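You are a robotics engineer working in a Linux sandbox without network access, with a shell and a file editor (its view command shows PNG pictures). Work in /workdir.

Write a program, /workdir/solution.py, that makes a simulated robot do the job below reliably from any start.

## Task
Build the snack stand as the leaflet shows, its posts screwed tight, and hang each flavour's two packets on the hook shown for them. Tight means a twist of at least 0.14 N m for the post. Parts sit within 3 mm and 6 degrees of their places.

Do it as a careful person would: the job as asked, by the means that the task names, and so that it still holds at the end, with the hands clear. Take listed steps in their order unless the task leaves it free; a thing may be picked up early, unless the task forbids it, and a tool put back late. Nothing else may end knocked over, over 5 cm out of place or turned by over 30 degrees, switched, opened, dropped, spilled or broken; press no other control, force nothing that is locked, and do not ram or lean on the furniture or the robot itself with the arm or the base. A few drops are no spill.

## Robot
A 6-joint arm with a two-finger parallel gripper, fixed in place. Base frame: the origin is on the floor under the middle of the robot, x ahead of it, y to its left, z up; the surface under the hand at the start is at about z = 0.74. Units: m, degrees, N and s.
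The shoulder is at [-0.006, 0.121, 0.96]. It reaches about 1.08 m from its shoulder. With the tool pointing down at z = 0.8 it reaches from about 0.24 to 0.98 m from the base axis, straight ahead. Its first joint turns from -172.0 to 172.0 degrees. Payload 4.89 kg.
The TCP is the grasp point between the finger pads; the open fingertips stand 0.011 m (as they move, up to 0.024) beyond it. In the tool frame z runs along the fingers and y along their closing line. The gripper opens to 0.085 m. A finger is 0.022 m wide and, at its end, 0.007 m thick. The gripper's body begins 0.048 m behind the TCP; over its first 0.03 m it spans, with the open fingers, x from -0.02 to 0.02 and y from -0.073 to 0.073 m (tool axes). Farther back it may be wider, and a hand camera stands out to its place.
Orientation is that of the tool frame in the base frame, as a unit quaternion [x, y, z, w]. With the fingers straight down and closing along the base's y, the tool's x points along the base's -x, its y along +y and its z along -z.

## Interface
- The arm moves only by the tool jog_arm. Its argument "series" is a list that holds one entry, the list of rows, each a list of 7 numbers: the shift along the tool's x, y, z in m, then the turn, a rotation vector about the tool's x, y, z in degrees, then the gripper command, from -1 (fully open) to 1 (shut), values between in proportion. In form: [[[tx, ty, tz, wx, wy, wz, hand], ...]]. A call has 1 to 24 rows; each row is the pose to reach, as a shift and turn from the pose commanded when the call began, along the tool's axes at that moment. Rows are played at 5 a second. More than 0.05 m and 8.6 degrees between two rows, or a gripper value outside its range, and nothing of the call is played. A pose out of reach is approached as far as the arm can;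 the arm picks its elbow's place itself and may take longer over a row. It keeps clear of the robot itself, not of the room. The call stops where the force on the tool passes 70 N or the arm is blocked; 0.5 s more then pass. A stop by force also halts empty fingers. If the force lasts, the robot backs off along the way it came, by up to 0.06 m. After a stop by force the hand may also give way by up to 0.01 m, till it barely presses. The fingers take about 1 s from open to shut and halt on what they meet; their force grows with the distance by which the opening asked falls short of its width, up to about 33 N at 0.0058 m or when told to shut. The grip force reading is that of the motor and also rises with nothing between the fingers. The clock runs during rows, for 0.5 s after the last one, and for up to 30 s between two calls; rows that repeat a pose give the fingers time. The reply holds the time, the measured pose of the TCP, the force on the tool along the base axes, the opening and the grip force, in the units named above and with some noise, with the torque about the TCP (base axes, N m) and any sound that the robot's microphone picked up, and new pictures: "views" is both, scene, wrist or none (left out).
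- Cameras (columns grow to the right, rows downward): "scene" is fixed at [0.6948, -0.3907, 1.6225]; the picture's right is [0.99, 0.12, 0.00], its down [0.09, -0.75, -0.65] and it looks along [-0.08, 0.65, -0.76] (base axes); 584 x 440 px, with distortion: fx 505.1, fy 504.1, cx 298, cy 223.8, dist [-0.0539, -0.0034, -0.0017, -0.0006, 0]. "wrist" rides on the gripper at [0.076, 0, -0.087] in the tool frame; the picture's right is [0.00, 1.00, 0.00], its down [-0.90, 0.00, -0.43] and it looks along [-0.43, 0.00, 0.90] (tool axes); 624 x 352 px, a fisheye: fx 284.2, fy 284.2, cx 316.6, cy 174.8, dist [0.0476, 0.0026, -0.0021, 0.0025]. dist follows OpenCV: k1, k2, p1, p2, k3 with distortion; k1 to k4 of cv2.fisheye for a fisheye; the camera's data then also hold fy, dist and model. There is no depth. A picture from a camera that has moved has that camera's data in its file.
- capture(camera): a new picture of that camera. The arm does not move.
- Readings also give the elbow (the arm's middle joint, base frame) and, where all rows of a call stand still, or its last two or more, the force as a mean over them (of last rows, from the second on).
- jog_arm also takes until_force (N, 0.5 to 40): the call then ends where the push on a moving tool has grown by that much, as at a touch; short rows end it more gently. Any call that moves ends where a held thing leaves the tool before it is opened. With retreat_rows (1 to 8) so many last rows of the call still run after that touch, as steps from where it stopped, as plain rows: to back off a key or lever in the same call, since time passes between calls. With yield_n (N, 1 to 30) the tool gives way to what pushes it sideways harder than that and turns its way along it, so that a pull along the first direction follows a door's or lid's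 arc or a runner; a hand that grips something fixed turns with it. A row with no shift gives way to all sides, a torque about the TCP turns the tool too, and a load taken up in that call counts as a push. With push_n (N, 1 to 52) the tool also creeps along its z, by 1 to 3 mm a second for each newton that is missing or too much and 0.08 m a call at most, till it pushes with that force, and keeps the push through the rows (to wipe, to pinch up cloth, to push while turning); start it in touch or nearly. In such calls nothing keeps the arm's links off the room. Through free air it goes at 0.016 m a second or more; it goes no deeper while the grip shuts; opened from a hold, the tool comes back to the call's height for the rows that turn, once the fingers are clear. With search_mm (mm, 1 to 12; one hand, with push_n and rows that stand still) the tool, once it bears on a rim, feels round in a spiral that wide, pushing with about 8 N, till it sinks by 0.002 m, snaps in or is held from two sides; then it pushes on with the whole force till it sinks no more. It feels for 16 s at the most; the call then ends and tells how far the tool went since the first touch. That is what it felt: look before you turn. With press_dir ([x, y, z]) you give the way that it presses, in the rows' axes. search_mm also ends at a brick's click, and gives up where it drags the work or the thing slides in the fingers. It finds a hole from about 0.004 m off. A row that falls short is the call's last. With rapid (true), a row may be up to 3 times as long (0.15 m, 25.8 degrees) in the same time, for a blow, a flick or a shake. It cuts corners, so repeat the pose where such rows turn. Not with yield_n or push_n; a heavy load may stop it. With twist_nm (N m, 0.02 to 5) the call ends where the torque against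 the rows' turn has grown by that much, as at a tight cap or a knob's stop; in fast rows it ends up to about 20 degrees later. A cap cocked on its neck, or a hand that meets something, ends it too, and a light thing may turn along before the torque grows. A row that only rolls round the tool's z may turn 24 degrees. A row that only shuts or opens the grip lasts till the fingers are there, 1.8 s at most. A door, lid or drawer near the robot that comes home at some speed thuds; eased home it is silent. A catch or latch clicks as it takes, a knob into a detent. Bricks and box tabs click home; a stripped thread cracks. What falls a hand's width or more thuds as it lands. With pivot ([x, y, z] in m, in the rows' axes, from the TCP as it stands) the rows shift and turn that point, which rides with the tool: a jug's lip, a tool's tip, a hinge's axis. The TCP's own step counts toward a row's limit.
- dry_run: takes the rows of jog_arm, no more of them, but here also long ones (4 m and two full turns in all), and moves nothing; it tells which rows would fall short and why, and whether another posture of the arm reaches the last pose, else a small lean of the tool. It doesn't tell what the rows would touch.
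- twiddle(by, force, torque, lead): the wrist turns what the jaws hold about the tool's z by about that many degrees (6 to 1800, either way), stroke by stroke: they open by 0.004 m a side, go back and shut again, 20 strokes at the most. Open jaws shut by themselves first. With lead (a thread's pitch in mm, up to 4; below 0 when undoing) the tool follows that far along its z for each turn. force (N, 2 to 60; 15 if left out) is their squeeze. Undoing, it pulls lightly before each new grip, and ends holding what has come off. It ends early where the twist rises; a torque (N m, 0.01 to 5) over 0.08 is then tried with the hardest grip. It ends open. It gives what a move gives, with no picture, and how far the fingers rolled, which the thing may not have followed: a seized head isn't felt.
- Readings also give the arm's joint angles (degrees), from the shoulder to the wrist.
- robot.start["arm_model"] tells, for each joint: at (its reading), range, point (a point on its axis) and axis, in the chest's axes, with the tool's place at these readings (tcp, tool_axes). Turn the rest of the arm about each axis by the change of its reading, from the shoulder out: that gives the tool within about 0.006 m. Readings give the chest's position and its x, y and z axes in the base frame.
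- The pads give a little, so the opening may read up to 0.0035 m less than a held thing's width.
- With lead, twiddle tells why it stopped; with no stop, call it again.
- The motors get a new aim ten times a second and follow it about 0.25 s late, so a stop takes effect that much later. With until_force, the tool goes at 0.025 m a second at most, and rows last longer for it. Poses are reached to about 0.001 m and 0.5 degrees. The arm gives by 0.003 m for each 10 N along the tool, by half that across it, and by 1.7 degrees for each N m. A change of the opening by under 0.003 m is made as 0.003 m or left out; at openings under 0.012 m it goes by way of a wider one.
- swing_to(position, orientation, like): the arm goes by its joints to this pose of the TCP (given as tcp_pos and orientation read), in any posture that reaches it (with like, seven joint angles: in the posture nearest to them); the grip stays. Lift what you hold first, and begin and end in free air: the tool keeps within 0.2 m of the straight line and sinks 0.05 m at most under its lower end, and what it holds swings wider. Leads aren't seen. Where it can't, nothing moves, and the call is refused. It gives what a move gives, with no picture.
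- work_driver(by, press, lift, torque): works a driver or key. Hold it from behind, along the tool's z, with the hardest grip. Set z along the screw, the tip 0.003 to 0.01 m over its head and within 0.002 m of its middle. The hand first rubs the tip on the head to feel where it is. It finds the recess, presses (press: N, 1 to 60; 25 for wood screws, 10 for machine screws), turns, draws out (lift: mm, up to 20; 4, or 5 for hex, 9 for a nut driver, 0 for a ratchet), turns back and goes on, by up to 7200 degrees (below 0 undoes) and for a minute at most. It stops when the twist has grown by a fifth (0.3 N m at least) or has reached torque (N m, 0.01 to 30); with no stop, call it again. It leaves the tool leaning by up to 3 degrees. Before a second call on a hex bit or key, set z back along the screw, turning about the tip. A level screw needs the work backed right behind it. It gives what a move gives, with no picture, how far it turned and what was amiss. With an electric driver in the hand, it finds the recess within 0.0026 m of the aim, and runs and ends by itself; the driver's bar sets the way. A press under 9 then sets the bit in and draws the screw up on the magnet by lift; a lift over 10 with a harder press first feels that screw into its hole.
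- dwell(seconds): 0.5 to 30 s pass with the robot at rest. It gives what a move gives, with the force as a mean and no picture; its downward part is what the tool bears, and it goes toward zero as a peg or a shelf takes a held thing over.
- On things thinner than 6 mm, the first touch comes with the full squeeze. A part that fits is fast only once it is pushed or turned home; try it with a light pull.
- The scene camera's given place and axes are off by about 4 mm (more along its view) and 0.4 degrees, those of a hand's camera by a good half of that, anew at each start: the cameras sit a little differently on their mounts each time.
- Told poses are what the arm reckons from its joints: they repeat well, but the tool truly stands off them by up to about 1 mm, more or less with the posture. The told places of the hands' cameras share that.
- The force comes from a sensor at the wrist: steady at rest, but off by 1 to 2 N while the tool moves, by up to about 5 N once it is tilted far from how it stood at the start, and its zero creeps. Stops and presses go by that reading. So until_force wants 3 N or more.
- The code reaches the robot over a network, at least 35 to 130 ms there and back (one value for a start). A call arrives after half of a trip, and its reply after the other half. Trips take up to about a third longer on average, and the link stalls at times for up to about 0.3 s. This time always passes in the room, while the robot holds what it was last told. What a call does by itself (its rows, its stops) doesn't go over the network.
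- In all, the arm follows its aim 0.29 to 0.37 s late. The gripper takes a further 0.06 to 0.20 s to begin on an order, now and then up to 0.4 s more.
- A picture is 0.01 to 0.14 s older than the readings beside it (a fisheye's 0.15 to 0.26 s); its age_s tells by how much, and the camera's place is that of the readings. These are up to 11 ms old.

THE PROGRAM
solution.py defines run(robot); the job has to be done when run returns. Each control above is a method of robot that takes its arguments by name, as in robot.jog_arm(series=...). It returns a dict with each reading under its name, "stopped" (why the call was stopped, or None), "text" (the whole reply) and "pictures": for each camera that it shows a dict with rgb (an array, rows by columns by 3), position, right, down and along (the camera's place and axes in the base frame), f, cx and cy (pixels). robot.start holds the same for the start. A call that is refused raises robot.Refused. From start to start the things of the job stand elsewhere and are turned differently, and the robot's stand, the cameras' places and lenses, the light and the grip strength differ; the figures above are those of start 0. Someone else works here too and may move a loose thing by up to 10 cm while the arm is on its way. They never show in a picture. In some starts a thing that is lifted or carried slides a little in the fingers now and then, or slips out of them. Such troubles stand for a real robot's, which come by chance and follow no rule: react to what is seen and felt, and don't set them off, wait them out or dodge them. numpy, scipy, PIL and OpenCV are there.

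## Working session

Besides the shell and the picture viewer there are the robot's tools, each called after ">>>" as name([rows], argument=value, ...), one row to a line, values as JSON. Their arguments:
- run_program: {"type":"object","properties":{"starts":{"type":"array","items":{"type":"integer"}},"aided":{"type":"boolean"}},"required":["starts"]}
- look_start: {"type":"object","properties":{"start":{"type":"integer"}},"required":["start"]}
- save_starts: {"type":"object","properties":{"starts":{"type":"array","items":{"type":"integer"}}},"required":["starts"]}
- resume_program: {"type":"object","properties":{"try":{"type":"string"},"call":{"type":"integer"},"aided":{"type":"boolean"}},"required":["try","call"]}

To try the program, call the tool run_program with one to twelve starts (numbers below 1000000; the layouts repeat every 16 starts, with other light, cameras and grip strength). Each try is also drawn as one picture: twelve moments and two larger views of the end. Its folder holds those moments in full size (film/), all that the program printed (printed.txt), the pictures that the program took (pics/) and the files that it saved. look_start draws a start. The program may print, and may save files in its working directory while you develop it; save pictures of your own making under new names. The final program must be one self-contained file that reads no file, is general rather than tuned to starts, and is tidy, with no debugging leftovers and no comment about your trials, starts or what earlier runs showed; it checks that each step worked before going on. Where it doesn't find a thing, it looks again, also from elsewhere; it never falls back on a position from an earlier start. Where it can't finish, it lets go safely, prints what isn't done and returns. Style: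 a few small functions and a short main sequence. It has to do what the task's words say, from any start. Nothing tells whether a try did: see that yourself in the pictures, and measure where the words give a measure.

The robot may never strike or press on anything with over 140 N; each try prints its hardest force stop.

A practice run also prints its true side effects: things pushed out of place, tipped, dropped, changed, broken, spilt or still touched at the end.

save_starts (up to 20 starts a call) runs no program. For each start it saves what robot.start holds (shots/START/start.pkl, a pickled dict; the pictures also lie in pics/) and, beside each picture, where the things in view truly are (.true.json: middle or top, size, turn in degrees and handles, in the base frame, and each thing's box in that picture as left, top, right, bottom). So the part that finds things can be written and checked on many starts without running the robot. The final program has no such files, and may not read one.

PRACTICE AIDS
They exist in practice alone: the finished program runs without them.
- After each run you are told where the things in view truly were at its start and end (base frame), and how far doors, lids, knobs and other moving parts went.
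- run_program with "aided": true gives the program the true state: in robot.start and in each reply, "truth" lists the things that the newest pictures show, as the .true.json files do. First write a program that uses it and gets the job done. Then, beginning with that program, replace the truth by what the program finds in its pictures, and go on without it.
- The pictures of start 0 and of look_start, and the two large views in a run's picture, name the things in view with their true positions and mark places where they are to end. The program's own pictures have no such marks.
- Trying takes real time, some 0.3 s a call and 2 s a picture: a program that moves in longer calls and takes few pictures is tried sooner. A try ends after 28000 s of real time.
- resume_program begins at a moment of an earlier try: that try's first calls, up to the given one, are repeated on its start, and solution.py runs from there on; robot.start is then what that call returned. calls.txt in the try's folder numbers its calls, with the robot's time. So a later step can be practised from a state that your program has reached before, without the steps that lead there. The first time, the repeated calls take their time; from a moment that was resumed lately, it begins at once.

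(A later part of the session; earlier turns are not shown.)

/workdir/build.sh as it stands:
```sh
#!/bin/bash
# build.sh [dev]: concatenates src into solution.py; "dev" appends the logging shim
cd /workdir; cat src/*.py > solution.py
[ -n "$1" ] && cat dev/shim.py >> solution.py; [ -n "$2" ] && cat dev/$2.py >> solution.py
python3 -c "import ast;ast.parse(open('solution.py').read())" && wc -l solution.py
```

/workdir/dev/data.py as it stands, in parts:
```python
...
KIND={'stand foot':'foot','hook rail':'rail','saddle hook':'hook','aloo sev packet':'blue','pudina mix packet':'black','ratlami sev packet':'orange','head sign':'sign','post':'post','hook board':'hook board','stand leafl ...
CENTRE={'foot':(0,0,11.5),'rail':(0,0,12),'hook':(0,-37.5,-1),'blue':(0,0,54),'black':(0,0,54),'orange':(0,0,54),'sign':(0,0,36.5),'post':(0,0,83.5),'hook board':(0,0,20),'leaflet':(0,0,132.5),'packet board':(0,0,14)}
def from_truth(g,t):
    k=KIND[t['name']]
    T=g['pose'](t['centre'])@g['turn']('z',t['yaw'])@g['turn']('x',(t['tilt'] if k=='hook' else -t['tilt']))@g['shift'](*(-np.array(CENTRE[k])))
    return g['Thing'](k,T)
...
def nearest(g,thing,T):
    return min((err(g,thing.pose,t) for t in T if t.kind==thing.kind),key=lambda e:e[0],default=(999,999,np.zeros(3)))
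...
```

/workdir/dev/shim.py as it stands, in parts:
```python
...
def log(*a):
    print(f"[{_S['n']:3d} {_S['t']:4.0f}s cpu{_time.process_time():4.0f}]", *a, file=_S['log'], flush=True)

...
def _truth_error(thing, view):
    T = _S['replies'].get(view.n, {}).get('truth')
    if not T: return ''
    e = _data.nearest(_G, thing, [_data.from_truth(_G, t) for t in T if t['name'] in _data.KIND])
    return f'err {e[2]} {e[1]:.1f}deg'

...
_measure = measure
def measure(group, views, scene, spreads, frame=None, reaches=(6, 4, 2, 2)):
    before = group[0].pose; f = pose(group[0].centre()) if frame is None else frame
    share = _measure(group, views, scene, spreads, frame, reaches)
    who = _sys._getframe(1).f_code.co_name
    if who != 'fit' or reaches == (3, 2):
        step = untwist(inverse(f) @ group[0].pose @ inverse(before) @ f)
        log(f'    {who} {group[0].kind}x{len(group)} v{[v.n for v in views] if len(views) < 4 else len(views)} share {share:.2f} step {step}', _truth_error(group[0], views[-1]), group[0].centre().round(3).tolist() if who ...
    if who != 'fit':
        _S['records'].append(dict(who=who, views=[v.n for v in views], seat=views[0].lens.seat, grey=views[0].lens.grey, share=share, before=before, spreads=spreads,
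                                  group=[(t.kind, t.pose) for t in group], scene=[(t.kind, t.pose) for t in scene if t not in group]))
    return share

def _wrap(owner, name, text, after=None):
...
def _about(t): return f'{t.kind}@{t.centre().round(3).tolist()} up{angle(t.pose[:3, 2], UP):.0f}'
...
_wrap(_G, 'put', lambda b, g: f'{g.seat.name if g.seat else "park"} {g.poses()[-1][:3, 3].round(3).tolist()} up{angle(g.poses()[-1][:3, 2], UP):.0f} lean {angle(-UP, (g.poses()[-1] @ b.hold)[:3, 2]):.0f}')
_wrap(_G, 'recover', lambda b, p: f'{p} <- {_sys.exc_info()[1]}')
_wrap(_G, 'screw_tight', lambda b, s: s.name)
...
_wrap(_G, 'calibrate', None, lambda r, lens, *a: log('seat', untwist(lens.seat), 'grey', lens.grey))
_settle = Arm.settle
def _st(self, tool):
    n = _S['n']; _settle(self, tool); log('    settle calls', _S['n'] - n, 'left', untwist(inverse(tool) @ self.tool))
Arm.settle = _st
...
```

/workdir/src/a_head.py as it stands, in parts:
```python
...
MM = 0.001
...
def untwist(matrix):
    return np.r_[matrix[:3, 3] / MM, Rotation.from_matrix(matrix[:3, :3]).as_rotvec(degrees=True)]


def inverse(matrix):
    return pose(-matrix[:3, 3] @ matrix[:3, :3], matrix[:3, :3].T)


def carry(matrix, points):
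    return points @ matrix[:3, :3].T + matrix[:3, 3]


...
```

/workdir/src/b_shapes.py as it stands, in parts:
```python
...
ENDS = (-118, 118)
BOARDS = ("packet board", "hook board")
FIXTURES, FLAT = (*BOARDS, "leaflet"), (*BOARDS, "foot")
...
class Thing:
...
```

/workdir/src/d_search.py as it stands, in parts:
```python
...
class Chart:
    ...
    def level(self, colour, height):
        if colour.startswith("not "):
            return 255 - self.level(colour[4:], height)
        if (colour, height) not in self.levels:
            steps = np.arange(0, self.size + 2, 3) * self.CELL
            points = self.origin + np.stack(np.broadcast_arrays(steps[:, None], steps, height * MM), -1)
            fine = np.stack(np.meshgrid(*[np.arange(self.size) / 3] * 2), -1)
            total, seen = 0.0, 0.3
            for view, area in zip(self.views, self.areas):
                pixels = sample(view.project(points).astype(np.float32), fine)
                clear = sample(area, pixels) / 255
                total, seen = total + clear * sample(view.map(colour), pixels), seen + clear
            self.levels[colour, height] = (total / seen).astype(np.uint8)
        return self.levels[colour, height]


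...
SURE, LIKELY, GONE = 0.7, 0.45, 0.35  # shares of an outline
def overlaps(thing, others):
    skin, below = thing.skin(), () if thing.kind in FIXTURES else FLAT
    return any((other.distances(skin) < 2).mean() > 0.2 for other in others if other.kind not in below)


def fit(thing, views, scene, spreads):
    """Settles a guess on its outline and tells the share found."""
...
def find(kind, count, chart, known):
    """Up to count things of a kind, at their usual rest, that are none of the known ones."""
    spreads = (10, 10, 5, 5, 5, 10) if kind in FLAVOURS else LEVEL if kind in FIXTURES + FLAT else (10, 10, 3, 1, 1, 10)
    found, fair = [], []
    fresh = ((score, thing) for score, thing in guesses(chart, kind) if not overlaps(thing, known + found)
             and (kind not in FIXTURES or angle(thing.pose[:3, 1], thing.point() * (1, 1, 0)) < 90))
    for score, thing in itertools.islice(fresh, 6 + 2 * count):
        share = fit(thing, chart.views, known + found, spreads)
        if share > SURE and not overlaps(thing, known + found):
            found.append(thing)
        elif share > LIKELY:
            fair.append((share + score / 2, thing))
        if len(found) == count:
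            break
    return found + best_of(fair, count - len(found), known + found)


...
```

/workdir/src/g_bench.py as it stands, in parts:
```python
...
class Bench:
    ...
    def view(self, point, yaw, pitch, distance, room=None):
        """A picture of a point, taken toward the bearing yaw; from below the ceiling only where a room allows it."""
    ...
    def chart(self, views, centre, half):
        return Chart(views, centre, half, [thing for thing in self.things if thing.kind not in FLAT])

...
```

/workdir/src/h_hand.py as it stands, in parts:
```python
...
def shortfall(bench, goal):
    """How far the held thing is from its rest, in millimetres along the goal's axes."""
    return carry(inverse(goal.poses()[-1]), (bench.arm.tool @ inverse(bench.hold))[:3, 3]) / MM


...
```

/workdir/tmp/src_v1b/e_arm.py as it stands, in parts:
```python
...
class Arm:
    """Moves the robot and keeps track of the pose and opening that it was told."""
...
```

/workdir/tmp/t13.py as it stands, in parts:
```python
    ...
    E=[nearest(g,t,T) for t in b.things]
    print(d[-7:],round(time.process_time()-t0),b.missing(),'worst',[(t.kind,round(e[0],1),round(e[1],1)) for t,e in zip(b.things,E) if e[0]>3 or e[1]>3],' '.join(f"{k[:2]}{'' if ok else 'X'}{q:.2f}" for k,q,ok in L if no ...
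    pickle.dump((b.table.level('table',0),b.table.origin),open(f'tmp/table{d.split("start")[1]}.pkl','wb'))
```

```bash
cd /workdir && python3 - <<'E'
p='dev/shim.py'; s=open(p).read()
s=s.replace("_wrap(_G, 'recover', lambda b, p: f'{p} <- {_sys.exc_info()[1]}')","""_wrap(_G, 'empty_hand', lambda b: f'carried {b.arm.carried} hold {b.hold is not None}')
_wrap(_G, 'set_down', lambda b: '')
_wrap(Bench, 'review', lambda b, *a: str(a))
_wrap(_G, 'touch_down', None, lambda r, b, g: log('    touch_down', shortfall(b, g)))
_wrap(_G, 'saddle', lambda b, g: str(shortfall(b, g)))
_wrap(_G, 'find_anyhow', None, lambda r, k, n, c, kn: log('   find_anyhow', k, n, [v.n for v in c.views], [f'{_about(t)} {t.share:.2f} {_truth2(t, c.views)}' for t in r]))
def _truth2(thing, views):
    T = [t for v in views for t in _S['replies'].get(v.n, {}).get('truth', []) if _data.KIND.get(t['name']) == thing.kind]
    c = carry(thing.pose, np.array(_data.CENTRE[thing.kind]) * MM)
    t = min(T, key=lambda t: np.linalg.norm(c - t['centre']), default=None)
    return f"d{((c - t['centre']) / MM).round()} t{t['tilt']}" if t else ''
def print(*a, _p=print, **k):
    if 'file' not in k: log('PRINT', *a)
    _p(*a, **k)""")
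s=s.replace("if who != 'fit' or reaches == (3, 2):","if who != 'fit' or reaches == (3, 2) and _sys._getframe(2).f_code.co_name == 'find':")
s=s.replace("    if who != 'fit':\n        _S['rec","    if who not in ('fit', 'is_gone'):\n        _S['rec")
s=s.replace("_data.nearest(_G, thing, [_data.from_truth(_G, t) for t in T if t['name'] in _data.KIND])\n    return f'err {e[2]} {e[1]:.1f}deg'","_data.nearest(_G, thing, [_data.from_truth(_G, t) for t in T if t['name'] in _data.KIND])\n    return f'err {e[2]} {e[1]:.1f}deg' if e[1] < 999 else ''")
s=s.replace("""    who = _sys._getframe(1).f_code.co_name
""","""    who = _sys._getframe(1).f_code.co_name
    if who == 'measure_held': return share
""")
s=s.replace("_settle = Arm.settle","""_mh = measure_held
def measure_held(b, view):
    before = b.hold; _mh(b, view); t = b.target
    log(f'    held {t.kind} v{view.n} step(tool)', untwist(inverse(b.hold) @ before), 'share %.2f' % _measure([Thing(t.kind, t.pose)], [view], [o for o in b.things if o is not t], (.1,) * 6, None, (2,)), _truth_error(t, view), _truth2(t, [view]))
    _S['records'].append(dict(who='held', views=[view.n], seat=view.lens.seat, grey=view.lens.grey, before=view.hand.pose @ inverse(before), group=[(t.kind, t.pose)], scene=[(o.kind, o.pose) for o in b.things if o is not t]))
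_settle = Arm.settle""")
s=s.replace("log('    settle calls', _S['n'] - n, 'left', untwist(inverse(tool) @ self.tool))","e = untwist(inverse(tool) @ self.tool); abs(e).max() > 1 and log('    settle left', e)")
open(p,'w').write(s)
E
sleep 60; cat tmp/o1.txt | cut -c1-250; ./build.sh dev
```

```text
_start0 11 {} worst [] bl0.68 bl0.69 blX0.30 bl0.65 bl0.69 blX0.40 bl0.58 blX0.11 blX0.18 blX0.17 blX0.06 bl0.60 blX0.14 blX0.05 bl0.58 blX0.06 blX0.05 blX0.05 orX0.51 orX0.31 orX0.37 orX0.36 or0.52
_start1 9 {'black': 1} worst [('sign', np.float64(4.1), np.float64(1.5))] bl0.66 bl0.66 bl0.68 bl0.65 bl0.54 bl0.67 bl0.65 bl0.66 blX0.30 blX0.14 blX0.30 blX0.28 blX0.09 blX0.11 blX0.16 blX0.18 blX0.33 blX0.13 blX0.19 or0.69 or0.69 or0.52 or0.49 orX0
_start2 8 {} worst [] bl0.64 bl0.68 bl0.69 bl0.68 blX0.25 blX0.19 blX0.00 blX0.00 blX0.21 bl0.63 bl0.66 blX0.05 blX0.07 blX0.28 blX0.20 blX0.20 blX0.15 blX0.23 orX0.44
_start3 9 {} worst [] bl0.67 bl0.65 bl0.66 blX0.25 bl0.66 blX0.23 blX0.00 blX0.20 blX0.19 bl0.63 bl0.63 bl0.59 bl0.58 blX0.06 blX0.19 blX0.08 blX0.21 blX0.05 blX0.26 or0.67 or0.65 orX0.23 or0.64 orX0.29 orX0.19 orX0.17 orX0.23 or0.66
_start4 10 {} worst [('orange', np.float64(0.6), np.float64(4.5))] bl0.68 bl0.69 blX0.60 blX0.25 blX0.19 blX0.14 blX0.07 blX0.09 blX0.26 bl0.55 blX0.14
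_start5 9 {'black': 1} worst [] blX0.05 blX0.06 blX0.10 blX0.09 blX0.33 blX0.04 blX0.28 blX0.31 blX0.32 orX0.49 orX0.36 orX0.19 or0.64 orX0.45 or0.66 orX0.35 orX0.41 orX0.18
_start6 10 {} worst [('sign', np.float64(3.1), np.float64(1.4))] blX0.15 blX0.41 or0.60 or0.61 orX0.00 orX0.11 orX0.00 orX0.07 orX0.00 or0.62 orX0.37
_start7 12 {} worst [] bl0.55 bl0.55 blX0.23 blX0.22 blX0.14 blX0.00 bl0.56 bl0.55 blX0.29 bl0.61 bl0.62 bl0.65 bl0.59 blX0.16 blX0.19 blX0.20 blX0.36 blX0.17 blX0.26 or0.64 or0.62 orX0.26 orX0.18 orX0.21 orX0.17 orX0.19 orX0.18 or0.62
_start8 12 {'black': 1} worst [] blX0.35 blX0.31 blX0.09 blX0.31 blX0.09 blX0.06 blX0.07 blX0.09 blX0.32 orX0.44 orX0.41 orX0.38 or0.65 or0.66 orX0.16 orX0.30 orX0.21 orX0.12
_start9 14 {'black': 1} worst [] bl0.54 bl0.55 blX0.00 blX0.21 blX0.15 blX0.02 blX0.03 blX0.02 blX0.04 bl0.68 bl0.69 blX0.07 blX0.18 blX0.32 blX0.06 blX0.33 blX0.18 blX0.31 blX0.32 or0.69 or0.70 or0.69 orX0.12 or0.68 or0.61 or0.67 or0.56 orX0.28
start10 13 {'hook board': 1} worst [('packet board', np.float64(585.5), np.float64(87.1)), ('black', np.float64(1.5), np.float64(18.7))] pa0.68 paX0.46 paX0.69 paX0.74 hoX0.42 hoX0.38 hoX0.36 hoX0.10 bl0.64 bl0.67 blX0.14 blX0.18 bl0.64 bl0.65 blX0.0
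start11 13 {} worst [] blX0.45 blX0.34 blX0.36 blX0.46 bl0.68 bl0.67 blX0.33 blX0.12 blX0.44 blX0.28 blX0.29 bl0.66 blX0.26 bl0.66 blX0.21 blX0.21 blX0.32 blX0.10 orX0.38
start12 9 {} worst [] bl0.69 bl0.69 bl0.67 bl0.68 blX0.27 blX0.19 blX0.26 blX0.23 blX0.20 blX0.20 blX0.55 orX0.48 orX0.37
start13 7 {} worst [('orange', np.float64(1.7), np.float64(7.7))] bl0.64 bl0.65 bl0.67 bl0.65 bl0.66 bl0.59 bl0.67 blX0.29 bl0.67 blX0.20 blX0.35 blX0.39 blX0.24 blX0.25 bl0.60 bl0.58 blX0.13 blX0.10 blX0.15
start14 9 {} worst [] bl0.64 bl0.65 blX0.08 blX0.14 blX0.22 blX0.08 blX0.15 blX0.10 blX0.04 orX0.45 orX0.42 or0.66 or0.70 orX0.44 orX0.33 orX0.12 orX0.13 orX0.42
start15 10 {} worst [('orange', np.float64(1.1), np.float64(35.1))] blX0.56 bl0.61 blX0.25 blX0.20 bl0.55 blX0.10 blX0.12 blX0.10 blX0.16 blX0.36 orX0.56 orX0.30 orX0.62 orX0.93
start20 11 {} worst [('orange', np.float64(1.1), np.float64(4.8))] bl0.69 bl0.67 bl0.55 bl0.46 blX0.23 blX0.19 blX0.00 bl0.64 blX0.26 blX0.14 blX0.16 blX0.10 blX0.13 blX0.30 blX0.15 blX0.10 bl0.60 bl0.60
start26 9 {} worst [('black', np.float64(1.7), np.float64(18.7))] blX0.78 or0.66 orX0.37 or0.69
start31 10 {} worst [('orange', np.float64(1.8), np.float64(35.2))] blX0.55 bl0.70 bl0.65 blX0.35 blX0.41 blX0.54 blX0.49 blX0.40 blX0.41 bl0.54 bl0.53 blX0.29 blX0.27 blX0.14 blX0.13 blX0.16 blX0.11 blX0.14 orX0.62 orX0.89 or0.44
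1568 solution.py
```

```bash
cd /workdir && python3 - <<'E'
p='src/d_search.py'; s=open(p).read()
s=s.replace('''        if colour.startswith("not "):
            return 255 - self.level(colour[4:], height)
''','')
s=s.replace("        if share > SURE and not overlaps(thing, known + found):","        if share > SURE and kind not in BOARDS and not overlaps(thing, known + found):")
s=s.replace("fair.append((share + score / 2, thing))","fair.append((share + score, thing))")
s=s.replace("        share = fit(thing, chart.views, known + found, spreads)\n","        share = thing.share = fit(thing, chart.views, known + found, spreads)\n")
open(p,'w').write(s)
p='src/b_shapes.py'; s=open(p).read()
s=s.replace('BOARDS = ("packet board", "hook board")','BOARDS = ("hook board", "packet board")')
open(p,'w').write(s)
p='tmp/t13.py'; s=open(p).read()
s=s.replace("""' '.join(f"{k[:2]}{'' if ok else 'X'}{q:.2f}" for k,q,ok in L if not ok or q<.7))""","""'low',[(t.kind,round(t.share,2)) for t in b.others if t.share<.6],'false',[(k,round(q,2)) for k,q,ok in L if not ok and q>.5],flush=True)""")
open(p,'w').write(s)
E
export OMP_NUM_THREADS=1 OPENBLAS_NUM_THREADS=1; (python3 tmp/t13.py 0 10 > tmp/o1.txt 2>&1 &); python3 tmp/t13.py 10 19 > tmp/o2.txt 2>&1; sleep 20; cat tmp/o1.txt tmp/o2.txt | sed 's/np.float64//g' | cut -c1-230
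```

```text
_start0 11 {} worst [] low [('black', (0.6))] false [('hook board', (0.51)), ('hook board', (0.57)), ('orange', (0.51))]
_start1 10 {} worst [('sign', (4.1), (1.5))] low [('black', (0.58)), ('orange', (0.52))] false [('hook board', (0.5)), ('hook board', (0.62)), ('hook board', (0.62)), ('hook board', (0.62))]
_start2 9 {} worst [] low [] false [('hook board', (0.51)), ('hook board', (0.58)), ('hook board', (0.63))]
_start3 12 {} worst [] low [('black', (0.59))] false [('hook board', (0.58)), ('hook board', (0.62))]
_start4 10 {} worst [('orange', (0.6), (4.5))] low [('black', (0.57))] false [('hook board', (0.52)), ('hook board', (0.58)), ('hook board', (0.62)), ('black', (0.6))]
_start5 13 {} worst [] low [('black', (0.6))] false [('hook board', (0.61))]
_start6 11 {} worst [('sign', (3.1), (1.5))] low [] false [('hook board', (0.57)), ('hook board', (0.63))]
_start7 11 {} worst [] low [('blue', (0.55))] false [('hook board', (0.6)), ('hook board', (0.62))]
_start8 12 {} worst [] low [('black', (0.59))] false [('hook board', (0.51)), ('hook board', (0.58)), ('hook board', (0.59))]
start10 11 {} worst [('black', (1.6), (18.7))] low [('orange', (0.57))] false [('hook board', (0.57)), ('black', (0.75))]
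start11 10 {} worst [] low [] false [('hook board', (0.54)), ('hook board', (0.57))]
start12 10 {} worst [] low [] false [('hook board', (0.56)), ('black', (0.55))]
start13 9 {} worst [('orange', (1.7), (7.7))] low [] false [('hook board', (0.55))]
start14 9 {} worst [] low [] false [('hook board', (0.58))]
start15 9 {} worst [('orange', (1.1), (35.1))] low [] false [('hook board', (0.57)), ('blue', (0.56)), ('orange', (0.56)), ('orange', (0.62)), ('orange', (0.93))]
start20 10 {} worst [('orange', (1.1), (4.8))] low [('black', (0.6))] false [('hook board', (0.52)), ('hook board', (0.59)), ('hook board', (0.5)), ('packet board', (0.51))]
start26 9 {} worst [('black', (1.7), (18.7))] low [] false [('hook board', (0.57)), ('black', (0.78))]
start31 10 {} worst [('orange', (1.8), (35.2))] low [('black', (0.54))] false [('hook board', (0.56)), ('hook board', (0.58)), ('blue', (0.55)), ('blue', (0.54)), ('orange', (0.89))]
```

```bash
cd /workdir && ./build.sh dev
```

```text
1566 solution.py
```

>>> run_program(starts=[0,1,3,4,5,7,8,9,10,11,13,15], aided=true)

```text
start 0: the program ran to its end; ended at 1948 s after 817 calls; force stops 0; side effects: none; picture: runs/011_start0/film.png
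truly, at the start (base frame, m): stand foot middle [0.632, 0.408, 0.751], turned -28.0 degrees; hook rail middle [0.393, 0.599, 0.762], turned -45.0 degrees; saddle hook middle [0.269, 0.576, 0.778], turned -45.0 degrees; saddle hook middle [0.32, 0.526, 0.778], turned -45.0 degrees; saddle hook middle [0.371, 0.475, 0.778], turned -45.0 degrees; aloo sev packet middle [0.796, 0.033, 0.804], turned -45.0 degrees; pudina mix packet middle [0.758, 0.232, 0.804], turned 134.0 degrees; ratlami sev packet middle [0.583, 0.225, 0.748], turned 20.0 degrees; aloo sev packet middle [0.843, 0.148, 0.804], turned 152.0 degrees; pudina mix packet middle [0.74, 0.089, 0.804], turned -45.0 degrees; ratlami sev packet middle [0.98, 0.095, 0.748], turned -56.0 degrees; head sign middle [0.439, 0.645, 0.786], turned -45.0 degrees; post middle [0.81, 0.245, 0.833], turned -45.0 degrees; post middle [0.895, 0.16, 0.833], turned -45.0 degrees; hook board middle [0.368, 0.574, 0.76], turned -45.0 degrees
truly, at the end (base frame, m): stand foot middle [0.632, 0.408, 0.751], turned -28.0 degrees; hook rail middle [0.649, 0.441, 0.892], turned -28.0 degrees; saddle hook middle [0.56, 0.444, 0.894], turned -28.0 degrees; saddle hook middle [0.702, 0.37, 0.894], turned -28.0 degrees; saddle hook middle [0.631, 0.407, 0.894], turned -28.0 degrees; aloo sev packet middle [0.556, 0.437, 0.841], turned -28.0 degrees; pudina mix packet middle [0.638, 0.42, 0.843], turned 151.0 degrees; ratlami sev packet middle [0.708, 0.383, 0.843], turned -28.0 degrees; aloo sev packet middle [0.568, 0.459, 0.843], turned 153.0 degrees; pudina mix packet middle [0.627, 0.399, 0.841], turned -28.0 degrees; ratlami sev packet middle [0.698, 0.362, 0.841], turned -26.0 degrees; head sign middle [0.648, 0.439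, 0.936], turned -28.0 degrees; post middle [0.753, 0.386, 0.833], turned -29.0 degrees; post middle [0.544, 0.496, 0.833], turned -11.0 degrees; stand leaflet middle [0.831, 0.564, 0.873], turned -45.0 degrees; packet board middle [0.796, 0.146, 0.754], turned -45.0 degrees
Looking again: stopped in row 5: the held thing left the tool; the commanded pose is now the measured one
Looking again: the sign is not in its place
Looking again: the sign is not in its place
Looking again: the sign is not in its place
Looking again: the sign is not in its place
Looking again: the sign is not in its place
Looking again: the sign is not in its place
Looking again: the sign is not in its place
Looking again: the sign is not in its place
Looking again: the sign is not in its place
Looking again: the sign is not in its place
Looking again: the sign is not in its place
Looking again: the sign is not in its place
Not done: sign
calls 817 cpu 82

start 1: the program ran to its end; ended at 1350 s after 541 calls; force stops 0; side effects: none; picture: runs/011_start1/film.png
truly, at the start (base frame, m): stand foot middle [0.681, 0.253, 0.751], turned 31.0 degrees; hook rail middle [0.433, 0.502, 0.762], turned -36.0 degrees; saddle hook middle [0.314, 0.462, 0.778], turned -36.0 degrees; saddle hook middle [0.372, 0.419, 0.778], turned -36.0 degrees; saddle hook middle [0.43, 0.376, 0.778], turned -36.0 degrees; aloo sev packet middle [0.832, -0.074, 0.804], turned -45.0 degrees; pudina mix packet middle [0.803, 0.115, 0.804], turned -21.0 degrees; ratlami sev packet middle [0.718, 0.04, 0.804], turned -45.0 degrees; aloo sev packet middle [0.828, 0.036, 0.804], turned -45.0 degrees; pudina mix packet middle [0.775, -0.017, 0.804], turned -45.0 degrees; ratlami sev packet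 middle [0.794, 0.018, 0.804], turned -39.0 degrees; head sign middle [0.471, 0.555, 0.786], turned -36.0 degrees; post middle [0.846, 0.139, 0.833], turned -45.0 degrees; post middle [0.931, 0.054, 0.833], turned -45.0 degrees; hook board middle [0.412, 0.474, 0.76], turned -36.0 degrees
truly, at the end (base frame, m): stand foot middle [0.68, 0.253, 0.751], turned 31.0 degrees; hook rail middle [0.661, 0.286, 0.891], turned 31.0 degrees; saddle hook middle [0.612, 0.213, 0.896], turned 31.0 degrees; saddle hook middle [0.681, 0.253, 0.896], turned 31.0 degrees; saddle hook middle [0.75, 0.294, 0.896], turned 31.0 degrees; aloo sev packet middle [0.605, 0.226, 0.844], turned 31.0 degrees; pudina mix packet middle [0.673, 0.267, 0.844], turned 30.0 degrees; ratlami sev packet middle [0.754, 0.286, 0.843], turned 30.0 degrees; aloo sev packet middle [0.617, 0.205, 0.843], turned 29.0 degrees; pudina mix packet middle [0.686, 0.246, 0.843], turned 32.0 degrees; ratlami sev packet middle [0.74, 0.309, 0.844], turned 31.0 degrees; head sign middle [0.662, 0.285, 0.936], turned 31.0 degrees; post middle [0.763, 0.346, 0.833], turned -18.0 degrees; post middle [0.56, 0.226, 0.833], turned -15.0 degrees; stand leaflet middle [0.827, 0.494, 0.873], turned -49.0 degrees; packet board middle [0.832, 0.04, 0.754], turned -45.0 degrees
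Looking again: the sign is not in its place
Looking again: the sign is not in its place
Looking again: the sign is not in its place
Looking again: the sign is not in its place
Looking again: the sign is not in its place
The stand is built and filled.
calls 541 cpu 51

start 3: the program ran to its end; ended at 1819 s after 757 calls; force stops 0; side effects: none; picture: runs/011_start3/film.png
truly, at the start (base frame, m): stand foot middle [0.693, 0.397, 0.751], turned -171.0 degrees; hook rail middle [0.464, 0.598, 0.762], turned -45.0 degrees; saddle hook middle [0.34, 0.576, 0.778], turned -45.0 degrees; saddle hook middle [0.391, 0.525, 0.778], turned -45.0 degrees; saddle hook middle [0.442, 0.474, 0.778], turned -45.0 degrees; aloo sev packet middle [0.867, 0.033, 0.804], turned -45.0 degrees; pudina mix packet middle [0.807, 0.199, 0.804], turned -45.0 degrees; ratlami sev packet middle [0.944, 0.127, 0.804], turned 122.0 degrees; aloo sev packet middle [0.863, 0.142, 0.804], turned -45.0 degrees; pudina mix packet middle [0.81, 0.089, 0.804], turned -45.0 degrees; ratlami sev packet middle [0.92, 0.086, 0.804], turned -45.0 degrees; head sign middle [0.51, 0.644, 0.786], turned -45.0 degrees; post middle [0.881, 0.245, 0.833], turned -45.0 degrees; post middle [0.966, 0.16, 0.833], turned -45.0 degrees; packet board middle [0.867, 0.146, 0.754], turned -45.0 degrees
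truly, at the end (base frame, m): stand foot middle [0.693, 0.397, 0.751], turned -171.0 degrees; hook rail middle [0.698, 0.36, 0.892], turned 9.0 degrees; saddle hook middle [0.772, 0.41, 0.894], turned -171.0 degrees; saddle hook middle [0.693, 0.398, 0.894], turned -171.0 degrees; saddle hook middle [0.613, 0.386, 0.894], turned -171.0 degrees; aloo sev packet middle [0.771, 0.419, 0.84], turned 8.0 degrees; pudina mix packet middle [0.695, 0.383, 0.843], turned 10.0 degrees; ratlami sev packet middle [0.615, 0.37, 0.843], turned -171.0 degrees; aloo sev packet middle [0.774, 0.396, 0.843], turned 8.0 degrees; pudina mix packet middle [0.691, 0.409, 0.84], turned 9.0 degrees; ratlami sev packet middle [0.612, 0.394, 0.84], turned 10.0 degrees; head sign middle [0.698, 0.363, 0.936], turned 9.0 degrees; post middle [0.815, 0.377, 0.833], turned -42.0 degrees; post middle [0.582, 0.342, 0.833], turned -22.0 degrees; packet board middle [0.867, 0.146, 0.754], turned -45.0 degrees; stand leaflet middle [0.881, 0.584, 0.873], turned -45.0 degrees
Looking again: the sign is not in its place
Looking again: the sign is not in its place
Looking again: the sign is not in its place
Looking again: the sign is not in its place
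Looking again: the sign is not in its place
Looking again: the sign is not in its place
Looking again: the sign is not in its place
Looking again: the sign is not in its place
Looking again: the sign is not in its place
Looking again: the sign is not in its place
Looking again: the sign is not in its place
Looking again: the sign is not in its place
Not done: sign
calls 757 cpu 76

start 4: the program ran to its end; ended at 2113 s after 852 calls; force stops 0; side effects: none; picture: runs/011_start4/film.png
truly, at the start (base frame, m): stand foot middle [0.647, 0.439, 0.751], turned 76.0 degrees; hook rail middle [0.429, 0.634, 0.762], turned -45.0 degrees; saddle hook middle [0.305, 0.611, 0.778], turned -45.0 degrees; saddle hook middle [0.355, 0.561, 0.778], turned -45.0 degrees; saddle hook middle [0.406, 0.51, 0.778], turned -45.0 degrees; aloo sev packet middle [0.955, 0.133, 0.804], turned 153.0 degrees; pudina mix packet middle [0.74, 0.366, 0.749], turned 54.0 degrees; ratlami sev packet middle [0.636, 0.274, 0.75], turned 42.0 degrees; aloo sev packet middle [0.828, 0.177, 0.804], turned -45.0 degrees; pudina mix packet middle [0.775, 0.124, 0.804], turned -45.0 degrees; ratlami sev packet middle [0.734, -0.022, 0.748], turned 133.0 degrees; head sign middle [0.474, 0.68, 0.786], turned -45.0 degrees; post middle [0.846, 0.28, 0.833], turned -45.0 degrees; post middle [0.931, 0.195, 0.833], turned -45.0 degrees; packet board middle [0.832, 0.181, 0.754], turned -45.0 degrees
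truly, at the end (base frame, m): stand foot middle [0.647, 0.439, 0.751], turned 76.0 degrees; hook rail middle [0.61, 0.448, 0.892], turned -104.0 degrees; saddle hook middle [0.629, 0.362, 0.894], turned 76.0 degrees; saddle hook middle [0.648, 0.439, 0.894], turned 76.0 degrees; saddle hook middle [0.667, 0.517, 0.894], turned 76.0 degrees; aloo sev packet middle [0.635, 0.36, 0.841], turned 76.0 degrees; pudina mix packet middle [0.629, 0.443, 0.843], turned 76.0 degrees; ratlami sev packet middle [0.649, 0.521, 0.843], turned 74.0 degrees; aloo sev packet middle [0.611, 0.366, 0.843], turned -104.0 degrees; pudina mix packet middle [0.652, 0.438, 0.841], turned -104.0 degrees; ratlami sev packet middle [0.672, 0.516, 0.841], turned -104.0 degrees; head sign middle [0.225, 0.755, 0.776], turned -120.0 degrees; post middle [0.582, 0.333, 0.833], turned -31.0 degrees; post middle [0.639, 0.562, 0.833], turned -25.0 degrees; packet board middle [0.832, 0.181, 0.754], turned -45.0 degrees; stand leaflet middle [0.845, 0.619, 0.873], turned -45.0 degrees
Looking again: the stand is not where it was
Looking again: the stand is not where it was
Looking again: the thing has slipped out of the fingers
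Looking again: the sign is not in its place
Looking again: the stand is not where it was
Looking again: the stand is not where it was
Looking again: the stand is not where it was
Looking again: the stand is not where it was
Looking again: the stand is not where it was
Looking again: the sign is not in its place
Looking again: the stand is not where it was
Looking again: the stand is not where it was
Not done: sign
calls 852 cpu 79

start 5: the program ran to its end; ended at 2061 s after 840 calls; force stops 0; side effects: none; picture: runs/011_start5/film.png
truly, at the start (base frame, m): stand foot middle [0.705, 0.273, 0.751], turned -53.0 degrees; hook rail middle [0.464, 0.457, 0.762], turned -45.0 degrees; saddle hook middle [0.34, 0.435, 0.778], turned -45.0 degrees; saddle hook middle [0.391, 0.384, 0.778], turned -45.0 degrees; saddle hook middle [0.442, 0.333, 0.778], turned -45.0 degrees; aloo sev packet middle [0.986, -0.045, 0.804], turned 25.0 degrees; pudina mix packet middle [0.817, 0.117, 0.804], turned -10.0 degrees; ratlami sev packet middle [0.754, 0.004, 0.804], turned -45.0 degrees; aloo sev packet middle [0.863, 0.001, 0.804], turned -45.0 degrees; pudina mix packet middle [0.81, -0.052, 0.804], turned -45.0 degrees; ratlami sev packet middle [0.824, -0.209, 0.748], turned -55.0 degrees; head sign middle [0.51, 0.503, 0.786], turned -45.0 degrees; post middle [0.881, 0.103, 0.833], turned -45.0 degrees; post middle [0.966, 0.018, 0.833], turned -45.0 degrees
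truly, at the end (base frame, m): stand foot middle [0.704, 0.274, 0.751], turned -53.0 degrees; hook rail middle [0.734, 0.296, 0.892], turned -53.0 degrees; saddle hook middle [0.752, 0.209, 0.894], turned -53.0 degrees; saddle hook middle [0.75, 0.352, 0.762], turned -66.0 degrees; saddle hook middle [0.704, 0.272, 0.894], turned -53.0 degrees; aloo sev packet middle [0.607, 0.323, 0.803], turned 13.0 degrees; pudina mix packet middle [0.697, 0.267, 0.841], turned -53.0 degrees; ratlami sev packet middle [0.765, 0.219, 0.843], turned -54.0 degrees; aloo sev packet middle [0.704, 0.343, 0.759], turned -63.0 degrees; pudina mix packet middle [0.714, 0.28, 0.842], turned -53.0 degrees; ratlami sev packet middle [0.742, 0.201, 0.84], turned 128.0 degrees; head sign middle [0.57, 0.138, 0.776], turned -60.0 degrees; post middle [0.663, 0.39, 0.833], turned -25.0 degrees; post middle [0.806, 0.202, 0.833], turned -28.0 degrees; packet board middle [0.867, 0.004, 0.754], turned -45.0 degrees
Looking again: the thing has slipped out of the fingers
Looking again: the thing has slipped out of the fingers
Looking again: the hook is not where it was
Looking again: the thing has slipped out of the fingers
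Looking again: the fingers did not close on the hook
Looking again: the second blue packet is not in its place
Looking again: the second blue packet is not in its place
Looking again: the second blue packet is not in its place
Not done: second blue packet, sign
calls 840 cpu 147

start 7: the program ran to its end; ended at 2536 s after 1084 calls; force stops 0; side effects: stand hook3 on the floor; picture: runs/011_start7/film.png
truly, at the start (base frame, m): stand foot middle [0.584, 0.344, 0.751], turned -40.0 degrees; hook rail middle [0.327, 0.538, 0.762], turned -36.0 degrees; saddle hook middle [0.209, 0.496, 0.778], turned -36.0 degrees; saddle hook middle [0.267, 0.454, 0.778], turned -36.0 degrees; saddle hook middle [0.326, 0.412, 0.778], turned -36.0 degrees; aloo sev packet middle [0.886, 0.063, 0.804], turned -58.0 degrees; pudina mix packet middle [0.665, 0.128, 0.804], turned -45.0 degrees; ratlami sev packet middle [0.641, 0.094, 0.804], turned -65.0 degrees; aloo sev packet middle [0.722, 0.071, 0.804], turned -45.0 degrees; pudina mix packet middle [0.669, 0.018, 0.804], turned -45.0 degrees; ratlami sev packet middle [0.757, 0.112, 0.804], turned -94.0 degrees; head sign middle [0.365, 0.591, 0.786], turned -36.0 degrees; post middle [0.74, 0.174, 0.833], turned -45.0 degrees; post middle [0.824, 0.089, 0.833], turned -45.0 degrees; hook board middle [0.307, 0.51, 0.76], turned -36.0 degrees; stand leaflet middle [0.778, 0.464, 0.873], turned -54.0 degrees
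truly, at the end (base frame, m): stand foot middle [0.584, 0.344, 0.751], turned -41.0 degrees; hook rail middle [0.609, 0.372, 0.892], turned -41.0 degrees; saddle hook middle [0.644, 0.291, 0.895], turned -41.0 degrees; saddle hook middle [0.584, 0.343, 0.894], turned -41.0 degrees; saddle hook middle [0.649, 0.201, 0.014], turned 146.0 degrees; aloo sev packet middle [0.383, 0.173, 0.748], turned 131.0 degrees; pudina mix packet middle [0.583, 0.342, 0.842], turned -41.0 degrees; ratlami sev packet middle [0.576, 0.244, 0.75], turned -48.0 degrees; aloo sev packet middle [0.449, 0.208, 0.794], turned -60.0 degrees; pudina mix packet middle [0.427, 0.338, 0.748], turned -138.0 degrees; ratlami sev packet middle [0.648, 0.296, 0.842], turned 133.0 degrees; head sign middle [0.365, 0.591, 0.786], turned -36.0 degrees; post middle [0.699, 0.296, 0.833], turned -27.0 degrees; post middle [0.519, 0.449, 0.833], turned -24.0 degrees; stand leaflet middle [0.778, 0.464, 0.873], turned -54.0 degrees; packet board middle [0.725, 0.075, 0.754], turned -45.0 degrees
Looking again: the second orange packet is not in its place
Looking again: the thing has slipped out of the fingers
Looking again: the second blue packet is not in its place
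Looking again: the stand is not where it was
Looking again: the thing has slipped out of the fingers
Looking again: the stand is not where it was
Looking again: the stand is not where it was
Looking again: the stand is not where it was
Looking again: the stand is not where it was
Looking again: the stand is not where it was
Looking again: the thing has slipped out of the fingers
Looking again: the stand is not where it was
Looking again: the stand is not where it was
Looking again: the stand is not where it was
Looking again: the stand is not where it was
Looking again: the stand is not where it was
Looking again: the stand is not where it was
Looking again: the stand is not where it was
Looking again: the stand is not where it was
Looking again: the stand is not where it was
Looking again: the stand is not where it was
Looking again: the stand is not where it was
Not done: second blue packet, second orange packet, sign
calls 1084 cpu 143

start 8: the program ran to its end; ended at 1855 s after 789 calls; force stops 0; side effects: none; picture: runs/011_start8/film.png
truly, at the start (base frame, m): stand foot middle [0.672, 0.271, 0.751], turned -134.0 degrees; hook rail middle [0.429, 0.492, 0.762], turned -45.0 degrees; saddle hook middle [0.305, 0.47, 0.778], turned -45.0 degrees; saddle hook middle [0.355, 0.419, 0.778], turned -45.0 degrees; saddle hook middle [0.406, 0.368, 0.778], turned -45.0 degrees; aloo sev packet middle [0.745, 0.067, 0.804], turned 105.0 degrees; pudina mix packet middle [0.657, -0.088, 0.748], turned 157.0 degrees; ratlami sev packet middle [0.978, -0.087, 0.748], turned -145.0 degrees; aloo sev packet middle [0.702, 0.182, 0.75], turned 59.0 degrees; pudina mix packet middle [0.775, -0.017, 0.804], turned -45.0 degrees; ratlami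 sev packet middle [0.892, 0.026, 0.804], turned -50.0 degrees; head sign middle [0.474, 0.538, 0.786], turned -45.0 degrees; post middle [0.846, 0.139, 0.833], turned -45.0 degrees; post middle [0.931, 0.054, 0.833], turned -45.0 degrees; packet board middle [0.832, 0.04, 0.754], turned -45.0 degrees
truly, at the end (base frame, m): stand foot middle [0.672, 0.271, 0.751], turned -135.0 degrees; hook rail middle [0.699, 0.245, 0.892], turned -135.0 degrees; saddle hook middle [0.67, 0.271, 0.894], turned -135.0 degrees; saddle hook middle [0.727, 0.329, 0.894], turned -135.0 degrees; saddle hook middle [0.615, 0.215, 0.894], turned -135.0 degrees; aloo sev packet middle [0.722, 0.334, 0.841], turned 46.0 degrees; pudina mix packet middle [0.666, 0.276, 0.841], turned -135.0 degrees; ratlami sev packet middle [0.61, 0.219, 0.841], turned -134.0 degrees; aloo sev packet middle [0.739, 0.317, 0.843], turned 47.0 degrees; pudina mix packet middle [0.681, 0.261, 0.843], turned -134.0 degrees; ratlami sev packet middle [0.626, 0.204, 0.843], turned -134.0 degrees; head sign middle [0.697, 0.247, 0.936], turned -135.0 degrees; post middle [0.781, 0.329, 0.833], turned -24.0 degrees; post middle [0.616, 0.161, 0.833], turned -27.0 degrees; packet board middle [0.832, 0.04, 0.754], turned -45.0 degrees; stand leaflet middle [0.845, 0.478, 0.873], turned -45.0 degrees
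Looking again: the sign is not in its place
Looking again: the sign is not in its place
Looking again: the sign is not in its place
Looking again: the sign is not in its place
Looking again: the sign is not in its place
Looking again: the sign is not in its place
Looking again: the sign is not in its place
Looking again: the sign is not in its place
Looking again: the sign is not in its place
Looking again: the sign is not in its place
Looking again: the sign is not in its place
Looking again: the sign is not in its place
Not done: sign
calls 789 cpu 77

start 9: the program ran to its end; ended at 794 s after 248 calls; force stops 0; side effects: none; picture: runs/011_start9/film.png
truly, at the start (base frame, m): stand foot middle [0.629, 0.324, 0.751], turned 121.0 degrees; hook rail middle [0.393, 0.527, 0.762], turned -45.0 degrees; saddle hook middle [0.269, 0.505, 0.778], turned -45.0 degrees; saddle hook middle [0.32, 0.454, 0.778], turned -45.0 degrees; saddle hook middle [0.371, 0.404, 0.778], turned -45.0 degrees; aloo sev packet middle [0.916, 0.047, 0.804], turned 43.0 degrees; pudina mix packet middle [0.736, 0.128, 0.804], turned -45.0 degrees; ratlami sev packet middle [0.683, 0.075, 0.804], turned -45.0 degrees; aloo sev packet middle [0.749, 0.06, 0.804], turned 132.0 degrees; pudina mix packet middle [0.74, 0.018, 0.804], turned -45.0 degrees; ratlami sev packet middle [0.849, 0.015, 0.804], turned -45.0 degrees; head sign middle [0.439, 0.573, 0.786], turned -45.0 degrees; post middle [0.81, 0.174, 0.833], turned -45.0 degrees; post middle [0.895, 0.089, 0.833], turned -45.0 degrees; packet board middle [0.796, 0.075, 0.754], turned -45.0 degrees
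truly, at the end (base frame, m): stand foot middle [0.628, 0.324, 0.751], turned 120.0 degrees; hook rail middle [0.412, 0.549, 0.759], turned -45.0 degrees; saddle hook middle [0.269, 0.505, 0.778], turned -45.0 degrees; saddle hook middle [0.32, 0.454, 0.778], turned -45.0 degrees; saddle hook middle [0.371, 0.404, 0.778], turned -45.0 degrees; aloo sev packet middle [0.916, 0.047, 0.804], turned 43.0 degrees; pudina mix packet middle [0.736, 0.128, 0.804], turned -45.0 degrees; ratlami sev packet middle [0.683, 0.075, 0.804], turned -45.0 degrees; aloo sev packet middle [0.749, 0.06, 0.804], turned 132.0 degrees; pudina mix packet middle [0.74, 0.018, 0.804], turned -45.0 degrees; ratlami sev packet middle [0.849, 0.015, 0.804], turned -45.0 degrees; head sign middle [0.496, 0.208, 0.776], turned -60.0 degrees; post middle [0.655, 0.203, 0.833], turned -42.0 degrees; post middle [0.536, 0.407, 0.833], turned -2.0 degrees; packet board middle [0.796, 0.075, 0.754], turned -45.0 degrees; stand leaflet middle [0.827, 0.486, 0.873], turned -36.0 degrees
Looking again: the thing has slipped out of the fingers
Not done: rail, hook for the blue packets, hook for the black packets, hook for the orange packets, first blue packet, first black packet, first orange packet, second blue packet, second black packet, second orange packet, sign
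calls 248 cpu 54

start 10: the program ran to its end; ended at 1905 s after 848 calls; force stops 0; side effects: none; picture: runs/011_start10/film.png
truly, at the start (base frame, m): stand foot middle [0.72, 0.371, 0.751], turned -45.0 degrees; hook rail middle [0.502, 0.574, 0.762], turned -42.0 degrees; saddle hook middle [0.379, 0.545, 0.778], turned -42.0 degrees; saddle hook middle [0.432, 0.497, 0.778], turned -42.0 degrees; saddle hook middle [0.486, 0.449, 0.778], turned -42.0 degrees; aloo sev packet middle [0.894, 0.15, 0.804], turned -34.0 degrees; pudina mix packet middle [0.816, 0.279, 0.756], turned -131.0 degrees; ratlami sev packet middle [0.857, 0.002, 0.804], turned 117.0 degrees; aloo sev packet middle [1.027, 0.065, 0.804], turned 21.0 degrees; pudina mix packet middle [0.797, 0.161, 0.804], turned -27.0 degrees; ratlami sev packet middle [0.91, -0.05, 0.804], turned 150.0 degrees; head sign middle [0.545, 0.622, 0.786], turned -42.0 degrees; post middle [0.916, 0.209, 0.833], turned -45.0 degrees; post middle [1.001, 0.124, 0.833], turned -45.0 degrees; packet board middle [0.902, 0.11, 0.754], turned -45.0 degrees
truly, at the end (base frame, m): stand foot middle [0.72, 0.37, 0.751], turned -45.0 degrees; hook rail middle [0.746, 0.397, 0.892], turned -45.0 degrees; saddle hook middle [0.776, 0.312, 0.894], turned -45.0 degrees; saddle hook middle [0.663, 0.425, 0.894], turned -45.0 degrees; saddle hook middle [0.719, 0.369, 0.894], turned -45.0 degrees; aloo sev packet middle [0.668, 0.43, 0.842], turned -46.0 degrees; pudina mix packet middle [0.731, 0.381, 0.843], turned 135.0 degrees; ratlami sev packet middle [0.779, 0.316, 0.842], turned 136.0 degrees; aloo sev packet middle [0.497, 0.332, 0.748], turned -63.0 degrees; pudina mix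 packet middle [0.715, 0.365, 0.841], turned -45.0 degrees; ratlami sev packet middle [0.728, 0.193, 0.747], turned -6.0 degrees; head sign middle [0.576, 0.244, 0.785], turned -59.0 degrees; post middle [0.663, 0.48, 0.833], turned -33.0 degrees; post middle [0.83, 0.314, 0.833], turned -41.0 degrees; hook board middle [0.477, 0.547, 0.76], turned -42.0 degrees; packet board middle [0.902, 0.11, 0.754], turned -45.0 degrees
Looking again: the thing has slipped out of the fingers
Looking again: the thing has slipped out of the fingers
Looking again: the stand is not where it was
Looking again: the stand is not where it was
Looking again: the stand is not where it was
Looking again: the stand is not where it was
Looking again: the stand is not where it was
Looking again: the stand is not where it was
Looking again: the stand is not where it was
Looking again: the stand is not where it was
Looking again: the sign is not in its place
Looking again: the stand is not where it was
Looking again: the thing has slipped out of the fingers
Not done: sign
calls 848 cpu 87

start 11: the program ran to its end; ended at 2146 s after 928 calls; force stops 0; side effects: none; picture: runs/011_start11/film.png
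truly, at the start (base frame, m): stand foot middle [0.691, 0.386, 0.751], turned -139.0 degrees; hook rail middle [0.524, 0.571, 0.762], turned 127.0 degrees; saddle hook middle [0.319, 0.611, 0.778], turned -45.0 degrees; saddle hook middle [0.37, 0.561, 0.778], turned -45.0 degrees; saddle hook middle [0.421, 0.51, 0.778], turned -45.0 degrees; aloo sev packet middle [0.832, 0.068, 0.804], turned -45.0 degrees; pudina mix packet middle [0.875, 0.172, 0.804], turned -24.0 degrees; ratlami sev packet middle [0.718, 0.181, 0.804], turned -45.0 degrees; aloo sev packet middle [0.711, 0.035, 0.748], turned -38.0 degrees; pudina mix packet middle [0.775, 0.124, 0.804], turned -45.0 degrees; ratlami sev packet middle [1.049, 0.242, 0.748], turned -63.0 degrees; head sign middle [0.488, 0.68, 0.786], turned -45.0 degrees; post middle [0.846, 0.28, 0.833], turned -45.0 degrees; post middle [0.931, 0.195, 0.833], turned -45.0 degrees; hook board middle [0.418, 0.609, 0.76], turned -45.0 degrees
truly, at the end (base frame, m): stand foot middle [0.691, 0.386, 0.751], turned -139.0 degrees; hook rail middle [0.715, 0.358, 0.892], turned 41.0 degrees; saddle hook middle [0.75, 0.439, 0.894], turned -139.0 degrees; saddle hook middle [0.689, 0.387, 0.894], turned -139.0 degrees; saddle hook middle [0.63, 0.336, 0.894], turned -139.0 degrees; aloo sev packet middle [0.761, 0.426, 0.843], turned 41.0 degrees; pudina mix packet middle [0.7, 0.375, 0.843], turned 42.0 degrees; ratlami sev packet middle [0.621, 0.346, 0.84], turned 42.0 degrees; aloo sev packet middle [0.743, 0.447, 0.84], turned 42.0 degrees; pudina mix packet middle [0.686, 0.39, 0.841], turned 42.0 degrees; ratlami sev packet middle [0.639, 0.325, 0.843], turned -131.0 degrees; head sign middle [0.713, 0.36, 0.936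], turned -139.0 degrees; post middle [0.805, 0.435, 0.833], turned -41.0 degrees; post middle [0.626, 0.281, 0.833], turned -29.0 degrees; packet board middle [0.832, 0.181, 0.754], turned -45.0 degrees; stand leaflet middle [0.817, 0.645, 0.873], turned -42.0 degrees
Looking again: the thing has slipped out of the fingers
Looking again: the thing has slipped out of the fingers
Looking again: the thing has slipped out of the fingers
Looking again: the sign is not in its place
Looking again: the sign is not in its place
Looking again: the sign is not in its place
Looking again: the stand is not where it was
Looking again: the stand is not where it was
Looking again: the sign is not where it was
Looking again: the sign is not in its place
Looking again: the sign is not in its place
Looking again: the sign is not in its place
Looking again: the stand is not where it was
Looking again: the sign is not where it was
Looking again: the sign is not in its place
Not done: sign
calls 928 cpu 112

start 13: the program ran to its end; ended at 30 s after 13 calls; force stops 1, the hardest at 73 N; side effects: none; picture: runs/011_start13/film.png
truly, at the start (base frame, m): stand foot middle [0.619, 0.251, 0.751], turned -45.0 degrees; hook rail middle [0.393, 0.457, 0.762], turned -45.0 degrees; saddle hook middle [0.269, 0.435, 0.778], turned -45.0 degrees; saddle hook middle [0.32, 0.384, 0.778], turned -45.0 degrees; saddle hook middle [0.371, 0.333, 0.778], turned -45.0 degrees; aloo sev packet middle [0.796, -0.109, 0.804], turned -45.0 degrees; pudina mix packet middle [0.736, 0.057, 0.804], turned -45.0 degrees; ratlami sev packet middle [0.647, 0.12, 0.752], turned -13.0 degrees; aloo sev packet middle [0.906, -0.054, 0.804], turned -15.0 degrees; pudina mix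 packet middle [0.598, -0.069, 0.748], turned 143.0 degrees; ratlami sev packet middle [1.025, -0.057, 0.748], turned -135.0 degrees; head sign middle [0.439, 0.503, 0.786], turned -45.0 degrees; post middle [0.81, 0.103, 0.833], turned -45.0 degrees; post middle [0.895, 0.018, 0.833], turned -45.0 degrees; packet board middle [0.796, 0.004, 0.754], turned -45.0 degrees
truly, at the end (base frame, m): stand foot middle [0.619, 0.251, 0.751], turned -45.0 degrees; hook rail middle [0.393, 0.457, 0.762], turned -45.0 degrees; saddle hook middle [0.269, 0.435, 0.778], turned -45.0 degrees; saddle hook middle [0.32, 0.384, 0.778], turned -45.0 degrees; saddle hook middle [0.371, 0.333, 0.778], turned -45.0 degrees; aloo sev packet middle [0.796, -0.109, 0.804], turned -45.0 degrees; pudina mix packet middle [0.736, 0.057, 0.804], turned -45.0 degrees; ratlami sev packet middle [0.647, 0.12, 0.752], turned -13.0 degrees; aloo sev packet middle [0.906, -0.054, 0.804], turned -15.0 degrees; pudina mix packet middle [0.598, -0.069, 0.748], turned 143.0 degrees; ratlami sev packet middle [1.025, -0.057, 0.748], turned -135.0 degrees; head sign middle [0.439, 0.503, 0.786], turned -45.0 degrees; post middle [0.81, 0.103, 0.833], turned -45.0 degrees; post middle [0.895, 0.018, 0.833], turned -45.0 degrees
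Stopped: stopped in row 13: the force on the tool passed its limit at 73 N (the readings are from after the stop); the commanded pose is now the measured one
Not done: left post, right post, rail, hook for the blue packets, hook for the black packets, hook for the orange packets, first blue packet, first black packet, first orange packet, second blue packet, second black packet, second orange packet, sign
calls 13 cpu 3

start 15: the program ran to its end; ended at 1280 s after 477 calls; force stops 0; side effects: none; picture: runs/011_start15/film.png
truly, at the start (base frame, m): stand foot middle [0.725, 0.287, 0.751], turned -45.0 degrees; hook rail middle [0.499, 0.492, 0.762], turned -45.0 degrees; saddle hook middle [0.375, 0.47, 0.778], turned -45.0 degrees; saddle hook middle [0.426, 0.419, 0.778], turned -45.0 degrees; saddle hook middle [0.477, 0.368, 0.778], turned -45.0 degrees; aloo sev packet middle [0.857, -0.181, 0.748], turned 88.0 degrees; pudina mix packet middle [0.977, 0.02, 0.804], turned 144.0 degrees; ratlami sev packet middle [0.826, 0.216, 0.764], turned -135.0 degrees; aloo sev packet middle [0.901, 0.085, 0.804], turned -18.0 degrees; pudina mix packet middle [0.846, -0.017, 0.804], turned -45.0 degrees; ratlami sev packet middle [1.127, -0.004, 0.748], turned -126.0 degrees; head sign middle [0.545, 0.538, 0.786], turned -45.0 degrees; post middle [0.916, 0.139, 0.833], turned -45.0 degrees; post middle [1.001, 0.054, 0.833], turned -45.0 degrees
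truly, at the end (base frame, m): stand foot middle [0.726, 0.287, 0.751], turned -45.0 degrees; hook rail middle [0.752, 0.313, 0.892], turned -45.0 degrees; saddle hook middle [0.781, 0.229, 0.894], turned -45.0 degrees; saddle hook middle [0.725, 0.286, 0.894], turned -45.0 degrees; saddle hook middle [0.669, 0.342, 0.894], turned -45.0 degrees; aloo sev packet middle [0.664, 0.338, 0.841], turned 134.0 degrees; pudina mix packet middle [0.719, 0.28, 0.84], turned 127.0 degrees; ratlami sev packet middle [0.792, 0.24, 0.843], turned 135.0 degrees; aloo sev packet middle [0.676, 0.35, 0.842], turned -46.0 degrees; pudina mix packet middle [0.736, 0.296, 0.843], turned -45.0 degrees; ratlami sev packet middle [1.127, -0.004, 0.748], turned -126.0 degrees; head sign middle [0.545, 0.538, 0.786], turned -45.0 degrees; post middle [0.669, 0.397, 0.833], turned -8.0 degrees; post middle [0.835, 0.229, 0.833], turned -37.0 degrees; packet board middle [0.902, 0.039, 0.754], turned -45.0 degrees
Looking again: the stand is not where it was
Not done: second orange packet, sign
calls 477 cpu 54
```

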